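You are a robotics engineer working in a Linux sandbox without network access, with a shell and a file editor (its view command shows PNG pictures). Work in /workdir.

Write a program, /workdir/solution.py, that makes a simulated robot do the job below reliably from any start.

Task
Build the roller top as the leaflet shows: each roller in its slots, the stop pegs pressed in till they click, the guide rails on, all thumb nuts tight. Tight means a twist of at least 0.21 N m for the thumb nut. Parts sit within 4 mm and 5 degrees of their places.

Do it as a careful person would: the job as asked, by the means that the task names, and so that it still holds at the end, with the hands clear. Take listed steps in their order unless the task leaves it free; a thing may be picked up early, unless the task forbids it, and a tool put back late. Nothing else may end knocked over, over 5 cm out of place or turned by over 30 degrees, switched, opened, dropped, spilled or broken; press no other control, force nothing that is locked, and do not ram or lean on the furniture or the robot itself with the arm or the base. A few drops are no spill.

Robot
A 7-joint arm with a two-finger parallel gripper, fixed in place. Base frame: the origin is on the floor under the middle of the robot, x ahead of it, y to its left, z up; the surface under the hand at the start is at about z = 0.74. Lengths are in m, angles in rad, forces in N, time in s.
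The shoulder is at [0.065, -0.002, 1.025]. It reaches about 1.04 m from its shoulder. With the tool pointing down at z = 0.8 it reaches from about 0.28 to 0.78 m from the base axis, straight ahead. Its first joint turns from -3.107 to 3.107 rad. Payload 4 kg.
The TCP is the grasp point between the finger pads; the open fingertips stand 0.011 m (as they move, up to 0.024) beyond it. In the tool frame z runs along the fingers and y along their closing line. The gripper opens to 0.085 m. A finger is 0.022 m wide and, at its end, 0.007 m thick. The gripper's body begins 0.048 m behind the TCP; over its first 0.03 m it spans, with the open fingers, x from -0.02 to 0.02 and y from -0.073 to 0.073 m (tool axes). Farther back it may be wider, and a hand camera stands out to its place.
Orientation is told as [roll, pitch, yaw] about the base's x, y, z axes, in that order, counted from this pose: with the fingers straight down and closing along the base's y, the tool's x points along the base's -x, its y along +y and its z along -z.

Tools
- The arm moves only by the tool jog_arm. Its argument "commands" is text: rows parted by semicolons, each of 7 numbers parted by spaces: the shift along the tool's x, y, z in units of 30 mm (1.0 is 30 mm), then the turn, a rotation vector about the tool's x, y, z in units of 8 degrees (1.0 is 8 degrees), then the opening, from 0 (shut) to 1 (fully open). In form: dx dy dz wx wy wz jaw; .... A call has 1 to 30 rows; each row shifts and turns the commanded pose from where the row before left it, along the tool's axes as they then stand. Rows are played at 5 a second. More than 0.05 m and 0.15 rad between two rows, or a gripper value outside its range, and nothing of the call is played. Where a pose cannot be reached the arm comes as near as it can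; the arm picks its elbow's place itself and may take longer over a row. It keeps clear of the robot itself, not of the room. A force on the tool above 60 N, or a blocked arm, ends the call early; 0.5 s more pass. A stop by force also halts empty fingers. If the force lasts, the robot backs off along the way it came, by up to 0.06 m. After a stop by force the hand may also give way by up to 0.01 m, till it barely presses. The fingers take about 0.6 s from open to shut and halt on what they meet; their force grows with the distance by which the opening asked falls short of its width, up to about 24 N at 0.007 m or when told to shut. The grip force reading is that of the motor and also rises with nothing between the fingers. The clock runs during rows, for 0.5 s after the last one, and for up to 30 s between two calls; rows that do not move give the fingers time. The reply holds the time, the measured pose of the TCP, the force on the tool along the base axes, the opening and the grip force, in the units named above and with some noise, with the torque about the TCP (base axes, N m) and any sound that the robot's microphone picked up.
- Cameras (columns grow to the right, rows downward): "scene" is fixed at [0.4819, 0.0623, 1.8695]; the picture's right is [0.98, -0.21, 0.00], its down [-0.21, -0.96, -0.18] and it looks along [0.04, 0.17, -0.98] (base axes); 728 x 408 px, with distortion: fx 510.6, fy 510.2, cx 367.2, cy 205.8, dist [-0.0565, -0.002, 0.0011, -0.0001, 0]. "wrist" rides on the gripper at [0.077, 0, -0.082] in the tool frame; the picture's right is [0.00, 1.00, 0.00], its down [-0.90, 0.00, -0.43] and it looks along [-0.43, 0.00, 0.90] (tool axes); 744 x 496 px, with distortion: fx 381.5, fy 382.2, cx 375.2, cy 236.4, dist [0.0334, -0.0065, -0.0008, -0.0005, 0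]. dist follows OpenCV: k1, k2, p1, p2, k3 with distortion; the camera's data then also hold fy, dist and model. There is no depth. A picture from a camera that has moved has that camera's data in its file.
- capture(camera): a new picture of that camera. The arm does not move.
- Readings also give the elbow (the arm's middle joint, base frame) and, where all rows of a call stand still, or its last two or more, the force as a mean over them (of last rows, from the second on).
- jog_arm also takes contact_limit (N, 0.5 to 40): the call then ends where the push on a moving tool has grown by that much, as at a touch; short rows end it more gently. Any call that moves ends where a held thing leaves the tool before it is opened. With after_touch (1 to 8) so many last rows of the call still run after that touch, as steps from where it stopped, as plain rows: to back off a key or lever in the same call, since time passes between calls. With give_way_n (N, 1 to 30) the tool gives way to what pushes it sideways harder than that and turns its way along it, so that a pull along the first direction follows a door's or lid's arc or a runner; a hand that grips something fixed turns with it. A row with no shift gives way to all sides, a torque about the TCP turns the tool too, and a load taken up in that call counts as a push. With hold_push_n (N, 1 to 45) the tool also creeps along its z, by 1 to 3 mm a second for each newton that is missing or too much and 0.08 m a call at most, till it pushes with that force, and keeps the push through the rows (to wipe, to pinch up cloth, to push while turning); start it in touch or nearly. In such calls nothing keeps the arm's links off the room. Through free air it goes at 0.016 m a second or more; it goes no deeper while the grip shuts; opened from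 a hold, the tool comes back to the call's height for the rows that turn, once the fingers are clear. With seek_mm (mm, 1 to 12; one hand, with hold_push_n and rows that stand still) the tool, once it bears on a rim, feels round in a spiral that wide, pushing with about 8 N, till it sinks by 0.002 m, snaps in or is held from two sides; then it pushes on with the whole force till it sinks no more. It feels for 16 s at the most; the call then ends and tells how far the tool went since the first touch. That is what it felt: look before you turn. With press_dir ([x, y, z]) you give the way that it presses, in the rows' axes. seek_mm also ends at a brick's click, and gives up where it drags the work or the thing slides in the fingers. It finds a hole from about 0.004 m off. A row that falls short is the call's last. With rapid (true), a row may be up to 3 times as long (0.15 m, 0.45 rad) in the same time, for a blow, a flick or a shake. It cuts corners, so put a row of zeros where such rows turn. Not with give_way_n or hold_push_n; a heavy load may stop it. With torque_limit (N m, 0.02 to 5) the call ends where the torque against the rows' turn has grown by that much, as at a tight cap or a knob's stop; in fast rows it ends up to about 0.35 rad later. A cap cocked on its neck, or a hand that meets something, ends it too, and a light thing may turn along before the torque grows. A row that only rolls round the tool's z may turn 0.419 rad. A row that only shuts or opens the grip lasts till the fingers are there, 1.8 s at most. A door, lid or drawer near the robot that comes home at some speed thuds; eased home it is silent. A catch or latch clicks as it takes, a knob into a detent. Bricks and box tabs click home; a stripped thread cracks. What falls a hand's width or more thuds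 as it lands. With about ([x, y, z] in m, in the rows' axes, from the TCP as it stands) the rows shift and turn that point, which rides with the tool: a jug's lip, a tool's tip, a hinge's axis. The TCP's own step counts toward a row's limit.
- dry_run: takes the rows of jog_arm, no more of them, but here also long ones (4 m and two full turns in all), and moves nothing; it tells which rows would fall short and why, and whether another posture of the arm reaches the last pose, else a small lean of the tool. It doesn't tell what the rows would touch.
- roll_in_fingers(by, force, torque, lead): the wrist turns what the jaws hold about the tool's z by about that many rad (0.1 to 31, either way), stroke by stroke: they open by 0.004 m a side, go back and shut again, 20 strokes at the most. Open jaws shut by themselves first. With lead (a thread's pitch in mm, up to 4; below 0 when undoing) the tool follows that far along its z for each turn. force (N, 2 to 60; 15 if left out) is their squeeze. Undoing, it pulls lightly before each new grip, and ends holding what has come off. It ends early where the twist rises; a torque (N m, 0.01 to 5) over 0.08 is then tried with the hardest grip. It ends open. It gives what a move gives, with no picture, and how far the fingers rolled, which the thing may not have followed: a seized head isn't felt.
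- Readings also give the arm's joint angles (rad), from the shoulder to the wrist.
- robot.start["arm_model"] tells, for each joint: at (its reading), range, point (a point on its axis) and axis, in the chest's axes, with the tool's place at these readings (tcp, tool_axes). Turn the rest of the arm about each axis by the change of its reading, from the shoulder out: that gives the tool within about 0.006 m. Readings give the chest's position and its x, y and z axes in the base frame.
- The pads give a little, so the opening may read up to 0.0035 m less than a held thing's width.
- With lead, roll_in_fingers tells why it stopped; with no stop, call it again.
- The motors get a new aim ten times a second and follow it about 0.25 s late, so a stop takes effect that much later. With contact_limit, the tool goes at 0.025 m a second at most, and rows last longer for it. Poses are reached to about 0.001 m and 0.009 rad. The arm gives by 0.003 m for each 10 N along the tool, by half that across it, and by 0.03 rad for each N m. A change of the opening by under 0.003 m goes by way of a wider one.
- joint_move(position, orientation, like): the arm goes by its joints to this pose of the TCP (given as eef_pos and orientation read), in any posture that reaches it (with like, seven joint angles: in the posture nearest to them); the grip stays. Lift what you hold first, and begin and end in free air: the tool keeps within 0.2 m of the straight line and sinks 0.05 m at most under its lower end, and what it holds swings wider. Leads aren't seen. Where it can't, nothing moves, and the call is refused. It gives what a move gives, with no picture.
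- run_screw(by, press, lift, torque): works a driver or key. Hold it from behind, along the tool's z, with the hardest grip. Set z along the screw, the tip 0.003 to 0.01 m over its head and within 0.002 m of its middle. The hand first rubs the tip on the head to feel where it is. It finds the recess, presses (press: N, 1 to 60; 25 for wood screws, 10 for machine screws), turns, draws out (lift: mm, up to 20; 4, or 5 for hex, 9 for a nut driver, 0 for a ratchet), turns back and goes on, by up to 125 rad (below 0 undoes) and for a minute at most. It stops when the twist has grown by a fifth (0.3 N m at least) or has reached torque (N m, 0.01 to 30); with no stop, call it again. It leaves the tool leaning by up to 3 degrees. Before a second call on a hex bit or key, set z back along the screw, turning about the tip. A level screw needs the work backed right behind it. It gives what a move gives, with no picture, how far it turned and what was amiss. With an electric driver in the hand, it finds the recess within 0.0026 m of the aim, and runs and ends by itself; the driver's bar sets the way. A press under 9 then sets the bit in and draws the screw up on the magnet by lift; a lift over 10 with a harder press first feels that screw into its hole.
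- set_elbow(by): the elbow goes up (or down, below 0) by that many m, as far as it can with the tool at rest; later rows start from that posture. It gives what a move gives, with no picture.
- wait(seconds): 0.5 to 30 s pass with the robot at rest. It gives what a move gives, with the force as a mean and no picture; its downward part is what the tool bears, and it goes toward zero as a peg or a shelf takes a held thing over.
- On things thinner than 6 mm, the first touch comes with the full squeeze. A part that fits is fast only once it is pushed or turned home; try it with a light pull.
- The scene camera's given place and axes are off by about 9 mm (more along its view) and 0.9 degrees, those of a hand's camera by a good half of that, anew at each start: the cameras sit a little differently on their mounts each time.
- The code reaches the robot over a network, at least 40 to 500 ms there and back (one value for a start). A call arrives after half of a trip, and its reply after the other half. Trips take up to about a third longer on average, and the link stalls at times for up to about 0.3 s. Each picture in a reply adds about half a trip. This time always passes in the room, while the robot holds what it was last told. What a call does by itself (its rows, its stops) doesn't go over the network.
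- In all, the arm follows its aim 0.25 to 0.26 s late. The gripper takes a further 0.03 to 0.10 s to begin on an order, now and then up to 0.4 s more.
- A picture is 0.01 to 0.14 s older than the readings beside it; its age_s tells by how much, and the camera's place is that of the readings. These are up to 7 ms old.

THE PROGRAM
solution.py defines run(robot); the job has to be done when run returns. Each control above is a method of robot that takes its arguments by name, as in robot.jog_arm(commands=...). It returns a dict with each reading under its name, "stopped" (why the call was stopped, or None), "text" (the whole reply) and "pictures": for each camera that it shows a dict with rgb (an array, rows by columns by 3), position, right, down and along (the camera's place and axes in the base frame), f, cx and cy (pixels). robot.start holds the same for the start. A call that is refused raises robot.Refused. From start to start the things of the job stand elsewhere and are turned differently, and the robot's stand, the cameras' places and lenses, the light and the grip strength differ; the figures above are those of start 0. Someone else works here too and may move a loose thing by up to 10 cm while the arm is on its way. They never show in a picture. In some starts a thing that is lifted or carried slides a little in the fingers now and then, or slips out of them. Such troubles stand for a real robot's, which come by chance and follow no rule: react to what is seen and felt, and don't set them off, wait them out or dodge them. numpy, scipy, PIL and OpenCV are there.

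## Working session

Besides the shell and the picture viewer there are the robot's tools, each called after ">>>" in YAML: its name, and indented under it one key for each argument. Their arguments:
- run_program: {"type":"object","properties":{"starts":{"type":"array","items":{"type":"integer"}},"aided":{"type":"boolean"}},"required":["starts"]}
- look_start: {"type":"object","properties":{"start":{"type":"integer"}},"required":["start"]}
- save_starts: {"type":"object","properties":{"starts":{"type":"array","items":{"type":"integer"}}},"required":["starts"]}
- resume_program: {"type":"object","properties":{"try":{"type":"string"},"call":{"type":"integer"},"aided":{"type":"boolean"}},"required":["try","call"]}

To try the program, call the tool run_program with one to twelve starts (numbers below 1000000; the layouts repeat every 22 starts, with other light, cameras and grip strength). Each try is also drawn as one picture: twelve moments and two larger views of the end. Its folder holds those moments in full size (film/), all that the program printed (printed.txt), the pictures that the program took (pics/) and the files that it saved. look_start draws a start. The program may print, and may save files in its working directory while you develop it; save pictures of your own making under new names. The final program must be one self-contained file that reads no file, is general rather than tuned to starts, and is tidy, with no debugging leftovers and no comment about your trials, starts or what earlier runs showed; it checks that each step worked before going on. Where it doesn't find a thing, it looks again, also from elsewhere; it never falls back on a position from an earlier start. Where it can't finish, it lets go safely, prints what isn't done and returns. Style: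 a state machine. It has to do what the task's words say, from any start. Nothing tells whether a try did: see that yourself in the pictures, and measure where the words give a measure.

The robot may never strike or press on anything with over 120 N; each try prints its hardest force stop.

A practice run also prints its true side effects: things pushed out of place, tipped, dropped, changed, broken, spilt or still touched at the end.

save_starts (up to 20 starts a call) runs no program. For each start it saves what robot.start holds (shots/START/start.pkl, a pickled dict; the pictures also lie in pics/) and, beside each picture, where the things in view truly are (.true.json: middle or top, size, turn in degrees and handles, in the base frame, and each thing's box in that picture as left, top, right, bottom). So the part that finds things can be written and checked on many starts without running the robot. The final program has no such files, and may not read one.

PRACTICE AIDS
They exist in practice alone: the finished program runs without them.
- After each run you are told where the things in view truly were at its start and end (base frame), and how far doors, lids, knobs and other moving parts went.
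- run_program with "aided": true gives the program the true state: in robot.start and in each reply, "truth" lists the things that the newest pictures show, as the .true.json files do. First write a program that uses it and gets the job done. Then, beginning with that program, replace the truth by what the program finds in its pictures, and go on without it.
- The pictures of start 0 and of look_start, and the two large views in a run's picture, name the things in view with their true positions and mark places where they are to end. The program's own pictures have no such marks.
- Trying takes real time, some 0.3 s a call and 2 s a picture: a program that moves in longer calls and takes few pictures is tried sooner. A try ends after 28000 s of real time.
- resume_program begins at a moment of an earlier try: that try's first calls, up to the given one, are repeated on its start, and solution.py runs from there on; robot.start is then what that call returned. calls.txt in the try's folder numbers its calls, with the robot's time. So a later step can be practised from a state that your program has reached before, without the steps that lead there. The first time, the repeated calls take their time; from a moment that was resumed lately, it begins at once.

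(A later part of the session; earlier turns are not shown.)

```bash
cd /workdir && ls . dev runs && wc -l dev/*.py && cat dev/p1_head.py
```

```text
.:
dev
pics
runs
shots
solution.py
start0

dev:
ba0.py
cal7.pkl
cam0.py
corr7.npy
fitframe.py
lib0.py
lib1.py
mont.py
p1_head.py
pp.sh
t1.py
truth.py
v
x7.npy

runs:
003_start7
004_start19
006_start7
007_start7
008_start7
009_start0
009_start22
   45 dev/ba0.py
   28 dev/cam0.py
   78 dev/fitframe.py
   41 dev/lib0.py
   53 dev/lib1.py
   16 dev/mont.py
  521 dev/p1_head.py
   32 dev/t1.py
   10 dev/truth.py
  824 total
"""Builds the roller top: brake rollers, plain rollers, stop pegs, guide rails, thumb nuts.

The scene camera tells roughly where the work lies. Everything else is measured with the wrist
camera, by fitting edge models of the parts to its pictures, and checked by touch.
Lengths are in m, angles in rad, forces in N. Poses are 4 x 4 matrices in the base frame.
"""
import enum
import itertools
from dataclasses import dataclass

import cv2
import numpy as np
from scipy.spatial.transform import Rotation

# The frame, from its middle on the table: x toward the peg holes, z up.
FRAME_HALF = 0.175
WALL_IN, WALL_OUT, WALL_TOP = 0.0645, 0.0805, 0.0345
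SLOT_X = -0.150 + 0.044 * np.arange(7)
SLOT_HALF, SLOT_MOUTH, SLOT_FLOOR = 0.0046, 0.0068, 0.0203
PLATE_TOP = 0.0075
BAR_X, BAR_TOP = 0.1408, 0.0264
HOLE_X, HOLE_Y, HOLE_R = 0.158, 0.028, 0.0053
STUD_X, STUD_Y, STUD_R, STUD_TOP = 0.128, 0.0725, 0.0028, 0.061

# The parts, each from its middle. Rollers and rails lie along x, pegs and nuts stand along z.
ROLLER_R, ROLLER_BODY, ROLLER_CAP, ROLLER_HALF = 0.014, 0.059, 0.062, 0.077
PEG_R, PEG_HALF, PEG_SHOULDER = 0.010, 0.025, -0.010
RAIL_R, RAIL_HALF, RAIL_HOLE_R = 0.008, 0.170, 0.0036
NUT_R, NUT_HALF = 0.0138, 0.0085

TABLE_Z = 0.74
RACK_Z = 0.020
BRAKE_SLOTS = (3, 6)

# The hand and the arm.
TIP = 0.0237
PAD_HALF = 0.011
FULL_OPENING = 0.085
WRIST_BACK = 0.3095
REACH = 0.726
CAMERA_LEAN = 0.445

X, Y, Z = np.eye(3)


# ---------------------------------------------------------------------------------- geometry

def wrap(angle):
    return (angle + np.pi) % (2 * np.pi) - np.pi


def unit(v):
    return v / (np.linalg.norm(v, axis=-1, keepdims=True) + 1e-12)


def ramp(value, low, high):
    return np.clip((value - low) / (high - low), 0, 1)


def turn(vector):
    return Rotation.from_rotvec(vector).as_matrix()


def turn_of(matrix):
    return Rotation.from_matrix(matrix).as_rotvec()


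def pose(position=(0, 0, 0), axes=np.eye(3)):
    result = np.eye(4)
    result[:3, :3], result[:3, 3] = axes, position
    return result


def inverse(p):
    return pose(-p[:3, :3].T @ p[:3, 3], p[:3, :3].T)


def carry(p, points):
    return np.asarray(points) @ p[:3, :3].T + p[:3, 3]


def shifted(p, by):
    return pose(p[:3, 3] + by, p[:3, :3])


def turned(p, vector, about):
    r = turn(vector)
    return pose(about + r @ (p[:3, 3] - about), r @ p[:3, :3])


def yaw_of(p):
    return np.arctan2(p[1, 0], p[0, 0])


def tool_axes(heading, pitch=0.0, roll=0.0):
    """Fingers down with the camera toward heading; pitch swings the fingers that way too."""
    return turn(Z * heading) @ turn(X * (np.pi + roll)) @ turn(Y * pitch)


def apart(a, b):
    return np.linalg.norm(a[:2, 3] - b[:2, 3])


@dataclass
class Solid:
    """A box with rounded edges that may hide a thing or stand in the hand's way."""
    place: np.ndarray
    half: tuple
    radius: float = 0.0

    def distance(self, points):
        q = np.abs(carry(inverse(self.place), points)) - self.half + self.radius
        return np.linalg.norm(np.maximum(q, 0), axis=-1) + np.minimum(q.max(-1), 0) - self.radius

    def hides(self, points, eye):
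        back = inverse(self.place)
        p = carry(back, points)
        ray = carry(back, eye) - p + 1e-9
        half = np.array(self.half) - 0.0004
        a, b = (-half - p) / ray, (half - p) / ray
        enter, leave = np.minimum(a, b).max(1), np.maximum(a, b).min(1)
        return (leave > enter) & (leave > 0) & (enter < 1)


def block(place, low, high):
    low, high = np.array(low), np.array(high)
    return Solid(place @ pose((low + high) / 2), np.abs(high - low) / 2)


def hand_boxes(opening):
    """Corners of the boxes that make up the two fingers, in the tool frame."""
    half, back = opening / 2, 0.013 * (opening / FULL_OPENING) ** 3
    boxes = [((-PAD_HALF, half, -0.014), (PAD_HALF, half + 0.0075, TIP)),
             ((-0.008, half, -0.020), (0.008, half + 0.0135, 0.015)),
             ((-0.019, min(half, 0.012), -0.050), (0.019, half + 0.0135, -0.019)),
             ((-0.0135, half, -0.050), (0.0135, half + 0.033, -0.020))]
    return [(np.array(low) * (1, side, 1) - Z * back, np.array(high) * (1, side, 1) - Z * back)
            for low, high in boxes for side in (-1, 1)]


def corners(low, high):
    return np.array(list(itertools.product(*zip(low, high))))


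# ---------------------------------------------------------------------------------- pictures

def table_tint(pictures):
    """The commonest bright colour of downward pictures, which is that of the table."""
    rgb = np.concatenate([p["rgb"][::4, ::4].reshape(-1, 3) for p in pictures]) + 1.0
    rgb = rgb[(rgb.sum(1) > np.median(rgb.sum(1))) & (rgb.max(1) < 250)]
    hue = np.log(rgb[:, [0, 2]] / rgb[:, [1]])
    counts, red, blue = np.histogram2d(*hue.T, bins=100, range=[(-0.75, 0.75)] * 2)
    i, j = np.unravel_index(cv2.GaussianBlur(counts, (0, 0), 1.2).argmax(), counts.shape)
    return np.median(rgb[np.abs(hue - (red[i], blue[j])).max(1) < 0.05], axis=0)


class View:
    """A picture with its camera. mount corrects the camera's place and axes, in its own axes."""

    def __init__(self, picture, tint, mount=np.eye(4), tool=None, opening=None, margin=4):
        self.picture, self.tool, self.opening = picture, tool, opening
        axes = np.array([picture["right"], picture["down"], picture["along"]]).T
        self.given = pose(picture["position"], turn(turn_of(axes)))
        self.rgb = cv2.GaussianBlur(picture["rgb"].astype(np.float32), (0, 0), 0.7)
        self.size = np.array(self.rgb.shape[1::-1])
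        self.tint = np.float32(tint)
        self.layers = {}
        self.set_mount(mount, margin)

    def set_mount(self, mount, margin=4):
        self.camera = self.given @ mount
        self.eye = self.camera[:3, 3]
        hand = np.zeros(self.rgb.shape[:2], np.uint8)
        if self.tool is not None:
            for box in hand_boxes(self.opening):
                outline = self.project(carry(self.tool, corners(*box)))
                cv2.fillConvexPoly(hand, cv2.convexHull(outline.astype(np.int32)), 1)
            hand = cv2.dilate(hand, np.ones((2 * margin + 1,) * 2, np.uint8))
        self.open = np.float32(hand == 0)

    def project(self, points):
        p = self.picture
        q = (points - self.eye) @ self.camera[:3, :3]
        depth = np.maximum(q[..., 2], 1e-3)
        x, y = np.clip(q[..., 0] / depth, -2, 2), np.clip(q[..., 1] / depth, -2, 2)
        k1, k2, p1, p2 = p["dist"][:4]
        r = x * x + y * y
        gain = 1 + k1 * r + k2 * r * r
        return np.stack([p["f"] * (x * gain + 2 * p1 * x * y + p2 * (r + 2 * x * x)) + p["cx"],
                         p["fy"] * (y * gain + p1 * (r + 2 * y * y) + 2 * p2 * x * y) + p["cy"]], -1)

    @staticmethod
    def read(image, pixels, how=cv2.INTER_LINEAR):
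        pixels = np.float32(pixels)
        return cv2.remap(image, pixels[..., 0], pixels[..., 1], how)

    def colour(self, name):
        """How much each pixel looks like the named colour, from 0 to 1."""
        if not self.layers:
            soft = (cv2.GaussianBlur(self.rgb, (0, 0), 0.7) + 2) / self.tint
            r, g, b = soft[..., 0], soft[..., 1], soft[..., 2]
            cool, green = np.log(b / r), np.log(g / r)
            plain = ramp(np.abs(cool), 0.15, 0.08) * ramp(np.abs(green), 0.10, 0.05)
            lit = g[(plain > 0.9) & (g > 0.5)]
            value = soft.mean(2) / (np.median(lit) if lit.size > 0.05 * g.size else 1.0)
            self.layers = {
                "table": plain * ramp(value, 0.35, 0.5),
                "red": ramp(green, -0.55, -0.85) * ramp(cool, -0.2, -0.4),
                "blue": ramp(cool, 0.6, 0.95) * ramp(np.log(b / g), 0.3, 0.5),
                "yellow": ramp(np.log(b / g), -0.35, -0.6) * ramp(green, -0.36, -0.27),
                "grey": ramp(cool, 0.06, 0.15) * ramp(cool, 0.9, 0.6) * ramp(value, 0.27, 0.42),
                "dark": ramp(value, 0.62, 0.42) * ramp(cool, -0.2, -0.05) * ramp(cool, 0.9, 0.6),
                "wood": ramp(cool, -0.2, -0.35) * ramp(green, -0.1, -0.18) * ramp(green, -0.7, -0.55)}
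        return np.float32(self.layers[name])

    def share(self, name, points):
        """The mean of a colour over those of the points that are in sight, and how many are."""
        pixels = self.project(points)[None]
        seen = self.read(self.open, pixels)[0] > 0.9
        value = self.read(self.colour(name), pixels)[0]
        return (value[seen].mean() if seen.any() else 0.0), seen.mean()

    def from_above(self, image, centre, radius, step):
        """The image as it lies on the level plane through centre, what is in sight, the grid."""
        ticks = np.arange(-radius, radius, step)
        grid = centre + ticks[None, :, None] * X + ticks[:, None, None] * Y
        pixels = self.project(grid)
        return self.read(image, pixels), np.float32(self.read(self.open, pixels) > 0.9), grid


# ------------------------------------------------------------------------------- edge models
# An edge sample is a row: its point, the way its edge runs, and the way into its surface.

def line(a, b, count, inward=Z):
    a, b = np.array(a, float), np.array(b, float)
    points = a + (b - a) * (np.arange(count)[:, None] + 1) / (count + 1)
    return np.hstack([points, np.tile(unit(b - a), (count, 1)), np.tile(inward, (count, 1))])


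def ring(centre, radius, count, axis=Z, inward=1.0):
    u = Y if axis[0] else X
    angle = np.arange(count)[:, None] * 2 * np.pi / count
    out = np.cos(angle) * u + np.sin(angle) * np.cross(axis, u)
    return np.hstack([centre + radius * out, np.cross(axis, out), -inward * out])


def flanks(eye, axis, radius, low, high, count, base=np.zeros(3)):
    """The two straight edges that a cylinder shows to the eye."""
    toward = eye - base - ((eye - base) @ axis) * axis
    cosine = min(radius / np.linalg.norm(toward), 0.9)
    edges = []
    for side in (-1, 1):
        out = cosine * unit(toward) + side * np.sqrt(1 - cosine ** 2) * np.cross(axis, unit(toward))
        edges.append(line(base + radius * out + low * axis, base + radius * out + high * axis, count, -out))
    return np.vstack(edges)


def cylinder(eye, axis, radius, low, high, count, capped=False):
    """The outline of a cylinder; if capped, that of its side alone."""
    edges = [flanks(eye, axis, radius, low, high, count)]
    for end, way in ((low, -axis), (high, axis)):
        rim = ring(end * axis, radius, 40, axis)
        side_seen = (unit(eye - rim[:, :3]) * -rim[:, 6:]).sum(1)
        if (eye - end * axis) @ way > 0 and not capped:
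            edges.append(rim[side_seen < 0])
        else:
            rim[:, 6:] = -way
            edges.append(rim[side_seen > (0.25 if capped else 0)])
    return np.vstack(edges)


def roller_edges(eye):
    return cylinder(eye, X, ROLLER_R, -ROLLER_BODY, ROLLER_BODY, 30, capped=True)


def peg_edges(eye):
    return cylinder(eye, Z, PEG_R, PEG_SHOULDER, PEG_HALF, 10)


def nut_edges(eye):
    return cylinder(eye, Z, NUT_R, -NUT_HALF, NUT_HALF, 4)


def rail_edges(eye):
    half = np.array([RAIL_HALF, RAIL_R, RAIL_R])
    edges = [ring(np.array([x, 0, RAIL_R]), RAIL_HOLE_R, 16, inward=-1.0) for x in (-STUD_X, STUD_X)]
    for (i, j, k), a, b in itertools.product(((0, 1, 2), (1, 0, 2), (2, 0, 1)), (-1, 1), (-1, 1)):
        along, u, v = np.eye(3)[[i, j, k]]
        if (a * eye[j] > half[j]) != (b * eye[k] > half[k]):
            middle = a * half[j] * u + b * half[k] * v
            edges.append(line(middle - half[i] * along, middle + half[i] * along,
                              (70, 6, 2)[i], -unit(a * u + b * v)))
    return np.vstack(edges)


def teeth(gap):
    return zip(np.r_[-FRAME_HALF, SLOT_X + gap], np.r_[SLOT_X - gap, FRAME_HALF])


def frame_solids(place, slotted=False):
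    solids = [block(place, (BAR_X, -WALL_IN, 0), (FRAME_HALF, WALL_IN, BAR_TOP)),
              block(place, (-FRAME_HALF, -WALL_IN, 0), (FRAME_HALF, WALL_IN, PLATE_TOP))]
    for s in (-1, 1):
        spans = [(-FRAME_HALF, FRAME_HALF, SLOT_FLOOR if slotted else WALL_TOP)]
        if slotted:
            spans += [(a, b, WALL_TOP - 0.003) for a, b in teeth(SLOT_HALF)]
            spans += [(a, b, WALL_TOP) for a, b in teeth(SLOT_MOUTH)]
        else:
            solids += [Solid(place @ pose((x, s * STUD_Y, STUD_TOP / 2)), (0.003, 0.003, STUD_TOP / 2))
                       for x in (-STUD_X, STUD_X)]
        solids += [block(place, (a, s * WALL_IN, 0), (b, s * WALL_OUT, top)) for a, b, top in spans]
    return solids


def fixed_frame_edges():
    edges = [line((x, -0.06, z), (x, 0.06, z), 16)
             for x, z in ((BAR_X, BAR_TOP), (FRAME_HALF, BAR_TOP), (-FRAME_HALF, PLATE_TOP))]
    for s in (-1, 1):
        edges.append(ring(np.array([HOLE_X, s * HOLE_Y, BAR_TOP]), HOLE_R, 14))
        edges.append(line((-FRAME_HALF, s * WALL_OUT, PLATE_TOP), (FRAME_HALF, s * WALL_OUT, PLATE_TOP), 16))
        for a, b in teeth(SLOT_MOUTH):
            edges.append(line((a, s * WALL_IN, WALL_TOP), (b, s * WALL_IN, WALL_TOP), 5))
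            edges.append(line((a, s * WALL_OUT, WALL_TOP), (b, s * WALL_OUT, WALL_TOP), 3))
            edges += [line((x, s * WALL_IN, WALL_TOP), (x, s * WALL_OUT, WALL_TOP),
                           4 if abs(x) == FRAME_HALF else 2) for x in (a, b)]
        for x, y in itertools.product(SLOT_X, (s * WALL_IN, s * WALL_OUT)):
            edges.append(line((x - SLOT_HALF, y, SLOT_FLOOR), (x + SLOT_HALF, y, SLOT_FLOOR), 1))
            edges += [line((x + d, y, SLOT_FLOOR + 0.001), (x + d, y, WALL_TOP - 0.005), 2)
                      for d in (-SLOT_HALF, SLOT_HALF)]
    return np.vstack(edges)


FRAME_EDGES = fixed_frame_edges()
FRAME_BODY = frame_solids(pose(), slotted=True)


def in_sight(edges, eye, solids):
    hidden = np.zeros(len(edges), bool)
    for solid in solids:
        hidden |= solid.hides(edges[:, :3], eye)
    return edges[~hidden]


def frame_edges(eye):
    studs = [flanks(eye, Z, STUD_R, WALL_TOP + 0.002, STUD_TOP - 0.001, 5, np.array([x, y, 0]))
             for x in (-STUD_X, STUD_X) for y in (-STUD_Y, STUD_Y)]
    return in_sight(np.vstack([FRAME_EDGES] + studs), eye, FRAME_BODY)


@dataclass(frozen=True)
class Kind:
    name: str
    edges: object
    colour: str = None
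    half: tuple = None      # of the box around it
    width: float = 0.0      # between the fingers
    rest: float = 0.0       # height of its middle where it waits
    count: int = 1

    @property
    def long(self):
        return self.half[0] > 0.05

    def solid(self, place):
        return Solid(place, self.half, 0.0 if self is RAIL else 0.7 * min(self.half))


FRAME = Kind("roller frame", frame_edges)
BRAKE = Kind("brake roller", roller_edges, "blue", (ROLLER_CAP, ROLLER_R, ROLLER_R), 0.028, RACK_Z, 2)
PLAIN = Kind("plain roller", roller_edges, "grey", (ROLLER_CAP, ROLLER_R, ROLLER_R), 0.028, RACK_Z, 5)
PEG = Kind("stop peg", peg_edges, "red", (PEG_R, PEG_R, PEG_HALF), 0.020, PEG_HALF, 2)
RAIL = Kind("guide rail", rail_edges, "yellow", (RAIL_HALF, RAIL_R, RAIL_R), 0.016, RAIL_R, 2)
NUT = Kind("thumb nut", nut_edges, "dark", (NUT_R, NUT_R, NUT_HALF), 0.028, NUT_HALF, 4)
ROLLERS = (BRAKE, PLAIN)
BUILD_ORDER = (BRAKE, PLAIN, PEG, RAIL, NUT)


# ----------------------------------------------------------------------------------- fitting

PROFILE_STEP = 0.5
SCATTER = np.random.default_rng(0).uniform(-1, 1, (4000, 6))


@dataclass
class Fit:
    place: np.ndarray
    support: float = 0.0    # share of the edge samples in sight that found an edge
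    found: int = 0          # how many did
    seen: float = 0.0       # share of the edge samples that is in sight
    spread: np.ndarray = None


@dataclass
class Profiles:
    """Edge strength across the model's edges in one view, and how the edges move with the pose."""
    points: np.ndarray
    slope: np.ndarray
    offsets: np.ndarray
    strength: np.ndarray
    total: int

    def rows(self, about, axes):
        return np.hstack([self.slope @ axes, np.cross(self.points - about, self.slope) @ axes])

    def peaks(self):
        """The offset of the likeliest edge for each sample, and whether there is one."""
        s = self.strength
        crest = (s[:, 1:-1] >= s[:, :-2]) & (s[:, 1:-1] > s[:, 2:])
        near = np.exp(-0.5 * (self.offsets[1:-1] / self.offsets[-1]) ** 2)
        k = (crest * s[:, 1:-1] * near).argmax(1) + 1
        before, peak, after = (s[np.arange(len(s)), k + d] for d in (-1, 0, 1))
        fine = np.clip(0.5 * (before - after) / np.minimum(before - 2 * peak + after, -1e-6), -0.5, 0.5)
        return self.offsets[k] + fine * PROFILE_STEP, crest.any(1) & (peak > 0.03)


def profiles(view, kind, place, solids, span):
    edges = kind.edges(carry(inverse(place), view.eye))
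    total, axes = len(edges), place[:3, :3]
    edges = np.hstack([carry(place, edges[:, :3]), edges[:, 3:6] @ axes.T, edges[:, 6:] @ axes.T])
    edges = in_sight(edges, view.eye, solids)
    pixels = view.project(edges[:, :3])
    inside = (pixels > 4).all(1) & (pixels < view.size - 5).all(1)
    inside[inside] = view.open[pixels[inside, 1].astype(int), pixels[inside, 0].astype(int)] > 0
    if inside.sum() < 4:
        return None
    points, pixels, edges = edges[inside, :3], pixels[inside], edges[inside]
    motion = np.stack([view.project(points + 1e-4 * e) - pixels for e in (X, Y, Z)], -1) / 1e-4
    along = unit(np.einsum("nij,nj->ni", motion, edges[:, 3:6]))
    across = np.c_[-along[:, 1], along[:, 0]]
    across *= np.where(np.einsum("ni,nij,nj->n", across, motion, edges[:, 6:]) > 0, -1, 1)[:, None]
    count = int(span / PROFILE_STEP) + 5
    offsets = np.arange(-count, count + 1) * PROFILE_STEP
    track = pixels[:, None] + offsets[None, :, None] * across[:, None]
    rgb = sum(view.read(view.rgb, track + d * along[:, None], cv2.INTER_CUBIC) for d in (-1, 0, 1)) / 3
    step = np.linalg.norm(rgb[:, 5:-3] - rgb[:, 3:-5], axis=2)
    strength = step / (np.linalg.norm(rgb, axis=2).mean(1, keepdims=True) + 60)
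    if kind.colour:
        colour = view.read(view.colour(kind.colour), track)
        fall = ramp(colour[:, :-8] - colour[:, 8:], 0.05, 0.4)
        strength *= np.maximum(fall, 0.5 * colour[:, :-8] if kind is PLAIN else 0)
    strength *= view.read(view.open, track[:, 4:-4]) > 0.9
    return Profiles(points, np.einsum("ni,nij->nj", across, motion), offsets[4:-4], strength, total)


def nudged(place, change, axes):
    return shifted(turned(place, axes @ change[3:], place[:3, 3]), axes @ change[:3])


def robust_step(rows, offsets, prior, pull):
    """Least squares for rows @ step = offsets that discounts outliers and keeps near pull."""
    step, scale = np.zeros(rows.shape[1]), 2.0
    for _ in range(6):
        weight = 1 / (1 + ((offsets - rows @ step) / scale) ** 2)
        normal = (rows.T * weight) @ rows + np.diag(prior ** -2.0)
        step = np.linalg.solve(normal, (rows.T * weight) @ offsets + pull / prior ** 2)
        scale = max(0.6, scale * 0.7)
    return step, np.sqrt(np.diag(np.linalg.inv(normal)))


def vote(views, kind, place, solids, play, axes):
    """The change of pose within play that brings the most edge samples onto edges."""
    changes = np.vstack([np.zeros(6), SCATTER * play])
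    score = np.zeros(len(changes))
    for view in views:
        scale = view.picture["f"] / np.linalg.norm(view.eye - place[:3, 3])
        lever = FRAME_HALF if kind is FRAME else max(kind.half)
        span = np.clip(scale * (max(play[:3]) + 0.5 * lever * max(play[3:])), 4, 60)
        p = profiles(view, kind, place, solids, span)
        if p is not None:
            soft = cv2.GaussianBlur(np.float32(np.tanh(p.strength / 0.08)), (0, 1), 1 + span / 8, sigmaY=0.01)
            index = (p.rows(place[:3, 3], axes) @ changes.T - p.offsets[0]) / PROFILE_STEP + 0.5
            score += np.take_along_axis(soft, np.clip(index, 0, soft.shape[1] - 1).astype(int), 1).sum(0)
    return changes[(score * (1 - 0.03 * ((changes / play) ** 2).sum(1))).argmax()]


def fit(views, kind, guess, play, solids=(), axes=None, search=True):
    """Fits a model. play bounds the shifts along and the turns about the given axes."""
    axes = guess[:3, :3] if axes is None else axes
    play = np.maximum(play, 1e-6)
    place, total = guess, np.zeros(6)
    if search:
        for share in (1.0, 0.35):
            change = vote(views, kind, place, solids, play * share, axes)
            place, total = nudged(place, change, axes), total + change
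    for span in (4.0, 3.0, 2.5):
        taken = [p for p in (profiles(v, kind, place, solids, span) for v in views) if p is not None]
        if not taken:
            return Fit(guess)
        rows = np.vstack([p.rows(place[:3, 3], axes) for p in taken])
        offsets, valid = (np.concatenate(part) for part in zip(*(p.peaks() for p in taken)))
        change, spread = robust_step(rows[valid], offsets[valid], play / 2, -total)
        place, total = nudged(place, change, axes), total + change
    good = valid & (np.abs(offsets - rows @ change) < (1.6 if kind is NUT else 1.1))
    return Fit(place, good.mean(), int(good.sum()), len(good) / sum(p.total for p in taken), spread)


def calibrate(views, places):
    """The camera's true mount and the frame's pose, from views of the frame from several sides."""
    mount, place = np.eye(4), places[0]
    prior = np.array([0.02, 0.02, 0.002, 1e-5, 1e-5, 0.05] + [0.006] * 3 + [0.01] * 3)
    total = np.zeros(12)
    total[2] = place[2, 3] - TABLE_Z
    for span in (2.5, 5.0, 4.0, 3.0, 2.5, 2.5):
        rows, offsets = [], []
        for view, own in zip(views, places):
            p = profiles(view, FRAME, own, (), span)
            offset, valid = p.peaks()
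            gap = p.points - carry(place @ inverse(own), p.points)
            offsets.append((offset + (p.slope * gap).sum(1))[valid])
            rows.append(np.hstack([p.rows(place[:3, 3], np.eye(3)), -p.rows(view.eye, view.camera[:3, :3])])[valid])
        rows, offsets = np.vstack(rows), np.concatenate(offsets)
        first = np.linalg.solve(rows.T @ rows + np.diag(prior ** -2.0), rows.T @ offsets - total / prior ** 2)
        first *= places[0] is not places[-1]
        change = first + robust_step(rows, offsets - rows @ first, prior, -total - first)[0]
        total += change
        place = nudged(place, change[:6], np.eye(3))
        mount = mount @ pose(change[6:9], turn(change[9:]))
        places = [place] * len(views)
        for view in views:
            view.set_mount(mount, 12)
    return mount, place
```

```bash
cd /workdir && cat dev/t1.py dev/lib1.py dev/mont.py dev/truth.py dev/pp.sh; cat solution.py | head -150
```

```text
import sys,glob,pickle,time; sys.path.insert(0,'dev')
from p1_head import *
import p1_head as M
from lib1 import Rof
from mont import mont
np.set_printoptions(precision=4,suppress=True,linewidth=200)
def ld(f): 
    r=pickle.load(open('runs/'+f+'.pkl','rb')); return r
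def mk(f,tint,mount=np.eye(4),op=None,margin=4):
    r=ld(f);p=r['pictures']['wrist']
    if 'last' in r: tool=pose(r['last']['eef_pos'],Rof(r['last']['orientation']));op=r['last']['opening']
    else:
        g=View(p,tint).given; tool=g@inverse(pose((.077,0,-.082),np.array([[0,-.9025,-.4307],[1,0,0],[0,-.4307,.9025]])));op=op or .085
    v=View(p,tint,mount,tool,op,margin); v.truth=r.get('truth'); return v
def draw(v,kind,place,solids=(),im=None):
    if im is None:
        im=v.picture['rgb'][:,:,::-1].copy(); im=cv2.resize(im,None,fx=2,fy=2,interpolation=cv2.INTER_CUBIC)
        cv2.drawContours(im,cv2.findContours(cv2.resize(np.uint8(v.open==0),None,fx=2,fy=2),1,1)[0],-1,(255,255,0),1)
    p=profiles(v,kind,place,solids,2.5)
    if p is None: return im
    o,ok=p.peaks()
    for u,a,b in zip(v.project(p.points),o,ok): cv2.circle(im,tuple(np.round(u*2+.5).astype(int)),2,(0,255,0) if b and abs(a)<1.1 else (0,0,255),-1)
    return im
if __name__=='__main__':
    tint=table_tint([ld('003_start7/c%d'%i)['pictures']['wrist'] for i in (0,6,8)]);print(tint)
    F0=pose((.481,.283,.74),turn(Z*np.radians(-47)))
    for names in (['003_start7/c0','006_start7/d0','006_start7/d3','006_start7/d6','006_start7/d5'],['003_start7/c1','003_start7/c2','006_start7/d1','006_start7/d4','006_start7/d7','006_start7/d8']):
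        t=time.time();vs=[mk(n,tint,margin=20) for n in names]
        fs=[fit([v],FRAME,F0,(.012,.012,.008,.01,.01,.03)) for v in vs]
        print([(round(f.support,2),f.found) for f in fs])
        m,F=calibrate(vs,[f.place for f in fs]); print(m[:3,3],turn_of(m[:3,:3]),F[:3,3],yaw_of(F),time.time()-t)
    pickle.dump((tint,m,F),open('dev/cal7.pkl','wb'))
import numpy as np, pickle, time
from scipy.spatial.transform import Rotation as Rot
R0=np.diag([-1.,1.,-1.]); EZ=np.array([0,0,1.])
def Rof(o): return Rot.from_euler('xyz',o).as_matrix()@R0
def Rh(h,tilt=0,roll=0): return Rot.from_euler('z',h).as_matrix()@np.diag([1.,-1,-1])@Rot.from_euler('y',tilt).as_matrix()@Rot.from_euler('x',roll).as_matrix()
def wrap(a): return (a+np.pi)%(2*np.pi)-np.pi
STD={'stopped','text','time_s','eef_pos','orientation','ft_force','wrist_torque','opening','grasp_force','joint angles','elbow',"joints allow a turn about the tool's z of",'chest position','chest axes','truth','pictures'}
class A:
    def __init__(s,robot,jaw=1.0):
        s.r=robot; s.last=robot.start; s.jaw=jaw; s.sync()
    def sync(s): s.cp=s.p; s.cR=s.R
    @property
    def p(s): return np.array(s.last['eef_pos'])
    @property
    def R(s): return Rof(s.last['orientation'])
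    def show(s,t):
        r=s.last
        print(t,r['time_s'],'p',r['eef_pos'],'e',np.round((s.p-s.cp)*1e3,1),np.round(Rot.from_matrix(s.R@s.cR.T).as_rotvec()*1e3),'F',r['ft_force'],'T',r['wrist_torque'],'o',r['opening'],r['grasp_force'],'q7',r['joint angles'][6],r['stopped'] or '',{k:v for k,v in r.items() if k not in STD} or '')
    def jog(s,rows,**k):
        s.last=s.r.jog_arm(commands=';'.join(' '.join('%.5f'%x for x in r) for r in rows),**k)
        return s.last
    def go(s,p,R=None,jaw=None,step=0.035,still=2,tag='go',**k):
        if jaw is not None: s.jaw=jaw
        R=s.cR if R is None else R; p=np.array(p,float)
        rv=Rot.from_matrix(s.cR.T@R).as_rotvec()
        n=max(1,int(np.ceil(np.linalg.norm(p-s.cp)/step)),int(np.ceil(np.linalg.norm(rv)/.14)))
        rows=[];Q=s.cR
        for i in range(n):
            rows.append(list(Q.T@(p-s.cp)/n/0.03)+list(np.degrees(rv/n)/8)+[s.jaw]); Q=Q@Rot.from_rotvec(rv/n).as_matrix()
        rows+=[[0]*6+[s.jaw]]*still
        s.cp=p;s.cR=R
        for i in range(0,len(rows),30):
            s.jog(rows[i:i+30],**k)
            if s.last['stopped']: break
        if tag: s.show(tag)
        if s.last['stopped'] or 'hold_push_n' in k: s.sync()
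        return s.last
    def fine(s,p,R,tol=.0005):
        for i in range(8):
            e=p-s.p
            if np.linalg.norm(e[:2])<tol: break
            s.go(s.cp+e*.7,s.cR,still=1,tag=None)
        print('  fine',i,np.round((s.p-p)*1e3,1),np.round(Rot.from_matrix(s.R@R.T).as_rotvec()*1e3))
    def grip(s,w):
        s.jaw=w/.085
        s.jog([[0]*6+[s.jaw]]); s.show('grip')
    def cap(s,name,cam='wrist'):
        r=s.r.capture(camera=cam); r['last']={k:v for k,v in s.last.items() if k!='pictures'}
        pickle.dump(r,open(name+'.pkl','wb'))
        return r
FO=np.array([.4799,.2835,.74]);FY=-.8178
EX=np.array([np.cos(FY),np.sin(FY),0]);EY=np.array([-np.sin(FY),np.cos(FY),0])
def F(x,y,z): return FO+(x*EX+y*EY+z*EZ)/1000
import sys,cv2,numpy as np,pickle
def ld(f):
    if f.endswith('.pkl'):
        r=pickle.load(open(f,'rb')); return list(r['pictures'].values())[0]['rgb'][:,:,::-1]
    return cv2.imread(f)
def mont(ims,out,cols=2,sc=1.0):
    h=max(i.shape[0] for i in ims);w=max(i.shape[1] for i in ims)
    ims=[cv2.copyMakeBorder(np.ascontiguousarray(i),0,h-i.shape[0],0,w-i.shape[1],0) for i in ims]
    while len(ims)%cols: ims.append(ims[0]*0)
    m=np.vstack([np.hstack(ims[i:i+cols]) for i in range(0,len(ims),cols)])
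    cv2.imwrite(out,cv2.resize(m,None,fx=sc,fy=sc,interpolation=cv2.INTER_AREA if sc<1 else cv2.INTER_CUBIC))
if __name__=='__main__':
    ims=[]
    for f in sys.argv[4:]:
        i=ld(f).copy(); cv2.putText(i,f.split('/')[-1][:-4],(4,18),0,.6,(0,0,255),2); ims.append(i)
    mont(ims,sys.argv[1],int(sys.argv[2]),float(sys.argv[3]))
import json,numpy as np
def things(s):
    T=[]
    for ss in (s,s+22):
        for c in ('scene','wrist'):
            try: W=json.load(open(f'/workdir/shots/{ss}/pics/000_{c}.true.json'))['things']
            except FileNotFoundError: continue
            for w in W:
                if not any(t['centre']==w['centre'] for t in T): T.append(w)
    return T
#!/bin/bash
sed -e "s/{'mean force': \[[^]]*\]}//" -e "s/stopped in row[^{]*{/{/" -e "s/'stopped in row \([0-9]*\)': .\(.\{25\}\)[^}]*}/STOP \1 \2}/" $1/printed.txt
import numpy as np, pickle, time
from scipy.spatial.transform import Rotation as Rot
R0=np.diag([-1.,1.,-1.]); EZ=np.array([0,0,1.])
def Rof(o): return Rot.from_euler('xyz',o).as_matrix()@R0
def Rh(h,tilt=0,roll=0): return Rot.from_euler('z',h).as_matrix()@np.diag([1.,-1,-1])@Rot.from_euler('y',tilt).as_matrix()@Rot.from_euler('x',roll).as_matrix()
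def wrap(a): return (a+np.pi)%(2*np.pi)-np.pi
STD={'stopped','text','time_s','eef_pos','orientation','ft_force','wrist_torque','opening','grasp_force','joint angles','elbow',"joints allow a turn about the tool's z of",'chest position','chest axes','truth','pictures'}
class A:
    def __init__(s,robot,jaw=1.0):
        s.r=robot; s.last=robot.start; s.jaw=jaw; s.sync()
    def sync(s): s.cp=s.p; s.cR=s.R
    @property
    def p(s): return np.array(s.last['eef_pos'])
    @property
    def R(s): return Rof(s.last['orientation'])
    def show(s,t):
        r=s.last
        print(t,r['time_s'],'p',r['eef_pos'],'e',np.round((s.p-s.cp)*1e3,1),np.round(Rot.from_matrix(s.R@s.cR.T).as_rotvec()*1e3),'F',r['ft_force'],'T',r['wrist_torque'],'o',r['opening'],r['grasp_force'],'q7',r['joint angles'][6],r['stopped'] or '',{k:v for k,v in r.items() if k not in STD} or '')
    def jog(s,rows,**k):
        s.last=s.r.jog_arm(commands=';'.join(' '.join('%.5f'%x for x in r) for r in rows),**k)
        return s.last
    def go(s,p,R=None,jaw=None,step=0.035,still=2,tag='go',**k):
        if jaw is not None: s.jaw=jaw
        R=s.cR if R is None else R; p=np.array(p,float)
        rv=Rot.from_matrix(s.cR.T@R).as_rotvec()
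        n=max(1,int(np.ceil(np.linalg.norm(p-s.cp)/step)),int(np.ceil(np.linalg.norm(rv)/.14)))
        rows=[];Q=s.cR
        for i in range(n):
            rows.append(list(Q.T@(p-s.cp)/n/0.03)+list(np.degrees(rv/n)/8)+[s.jaw]); Q=Q@Rot.from_rotvec(rv/n).as_matrix()
        rows+=[[0]*6+[s.jaw]]*still
        s.cp=p;s.cR=R
        for i in range(0,len(rows),30):
            s.jog(rows[i:i+30],**k)
            if s.last['stopped']: break
        if tag: s.show(tag)
        if s.last['stopped'] or 'hold_push_n' in k: s.sync()
        return s.last
    def fine(s,p,R,tol=.0005):
        for i in range(8):
            e=p-s.p
            if np.linalg.norm(e[:2])<tol: break
            s.go(s.cp+e*.7,s.cR,still=1,tag=None)
        print('  fine',i,np.round((s.p-p)*1e3,1),np.round(Rot.from_matrix(s.R@R.T).as_rotvec()*1e3))
    def grip(s,w):
        s.jaw=w/.085
        s.jog([[0]*6+[s.jaw]]); s.show('grip')
    def cap(s,name,cam='wrist'):
        r=s.r.capture(camera=cam); r['last']={k:v for k,v in s.last.items() if k!='pictures'}
        pickle.dump(r,open(name+'.pkl','wb'))
        return r
FO=np.array([.4799,.2835,.74]);FY=-.8178
EX=np.array([np.cos(FY),np.sin(FY),0]);EY=np.array([-np.sin(FY),np.cos(FY),0])
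def F(x,y,z): return FO+(x*EX+y*EY+z*EZ)/1000
def nutinfo(r,c):
    return [(t['centre'],t['yaw'],t['tilt']) for t in r.get('truth',[]) if ('nut' in t['name'] and np.linalg.norm(np.array(t['centre'])-c)<.05) or 'frame' in t['name']]
def run(robot):
    global FO,FY,EX,EY
    FO=np.array([.637,.32,.74]);FY=np.radians(-38)
    EX=np.array([np.cos(FY),np.sin(FY),0]);EY=np.array([-np.sin(FY),np.cos(FY),0])
    mode=int(abs(robot.start['pictures']['scene']['position'][0]-.4819)>1e-3 or abs(robot.start['pictures']['scene']['f']-510.6)>.1 or robot.start['ft_force']!=[-0.2, -0.2, 0.4])
    print('mode',mode,time.time())
    a=A(robot)
    a.go([.3,.4,.95],Rh(np.pi-.3)); a.go([.3,.4,.9],Rh(1.2))
    th=np.radians(24 if mode==0 else 13)
    h0=.002+.011*np.sin(th); hm=(h0+.017)/2; L=.024-(hm-h0)/np.cos(th)
    R=Rh(1.2,th); c=np.array([.274,.401,.74+hm]); p=c-L*R[:,2]
    a.go(p+.06*EZ,R,jaw=.55); a.cap('n_a'); a.go(p+.02*EZ,R); a.fine(p+.02*EZ,R)
    a.go(a.cp-.02*EZ,contact_limit=8); a.grip(0); loc=a.R.T@(c-a.p); up=a.R.T@EZ; a.go(p+.12*EZ,R)
    s=F(128,72.5,61); az=np.arctan2(s[1],s[0]-.06)
    R=Rh(az,th); p=s+hm*EZ-R@loc
    a.go(p+.06*EZ-.08*EY,R); a.cap('s0','scene'); a.go(p+.03*EZ,R); a.go(p+.004*EZ,R); a.fine(p+.004*EZ,R); a.cap('n_c'); print('touch z',p[2],a.last['joint angles'])
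    a.go(a.cp-.016*EZ,contact_limit=3)
    a.go(a.cp,still=5,hold_push_n=5,seek_mm=3,press_dir=list(-up)); print(nutinfo(a.cap('n_d'),s)); a.cap('s1','scene')
    c=a.p+a.R@loc; print('c',c,s)
    half=np.radians(50 if mode==0 else 70)
    def arc(u,v,jaw,step,**k):
        n=int(np.ceil(abs(v-u)/step)); rows=[]
        for t in np.linspace(u,v,n+1)[1:]:
            Q=Rh(az-t,th) if mode==0 else R@Rot.from_euler('z',t).as_matrix()
            q=c-Q@loc
            rows.append(list(a.cR.T@(q-a.cp)/.03)+list(np.degrees(Rot.from_matrix(a.cR.T@Q).as_rotvec())/8)+[jaw]); a.cp=q;a.cR=Q
        a.jog(rows,**k); a.show('arc%.1f'%v)
        if a.last['stopped']: a.sync()
        return a.last['stopped']
    st=.14 if mode==0 else .4
    arc(0,half,0,st)
    for i in range(7):
        a.grip(.038); arc(half,-half,a.jaw,st); a.grip(.024); arc(-half,half,a.jaw,st)
        if i%2==0: print(nutinfo(a.cap('n_e%d'%i),s))
    a.grip(.04);a.go(a.cp+.08*EZ)
    a.go(F(0,-60,200),Rh(FY+np.pi/2,.5)); a.cap('l0')
    a.go(F(0,-20,200),Rh(FY+np.pi/2,.9)); a.cap('l1')
    a.go(F(0,-60,200),Rh(FY+np.pi/2,0)); a.cap('s2','scene')
    a.go(F(0,-60,200),Rh(FY,0)); a.cap('s3','scene')
    a.go(F(0,-20,200),Rh(FY+np.pi,0)); a.cap('l2');
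    a.go(F(-100,-110,100),Rh(FY+np.pi,0),jaw=0); a.go(F(-100,-100,40)); a.go(F(0,-100,40)); a.go(F(0,-76,40),step=.003); print(nutinfo(a.cap('l3'),s))
    print(time.time())
```

View /workdir/start0/pics/000_scene.png

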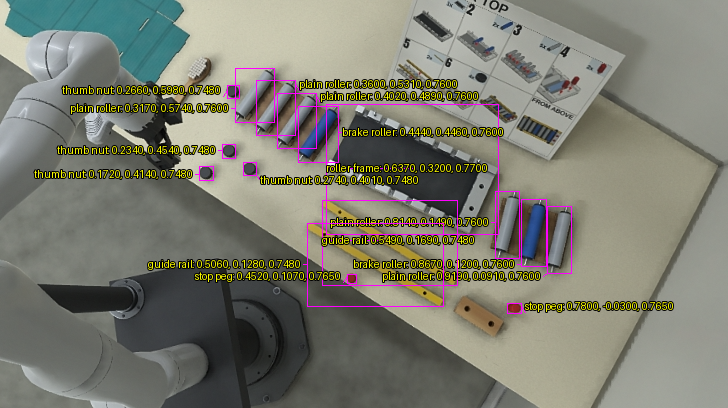

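```bash
cd /workdir && python3 dev/mont.py dev/v/all_a.png 3 0.9 $(for s in 1 2 3 4 5 6 8 9 10 11 12 13; do echo shots/$s/pics/000_scene.png; done); python3 dev/mont.py dev/v/all_b.png 3 0.9 $(for s in 14 15 16 17 18 19 20 21 7; do echo shots/$s/pics/000_scene.png; done)
```

```text
(no output)
```

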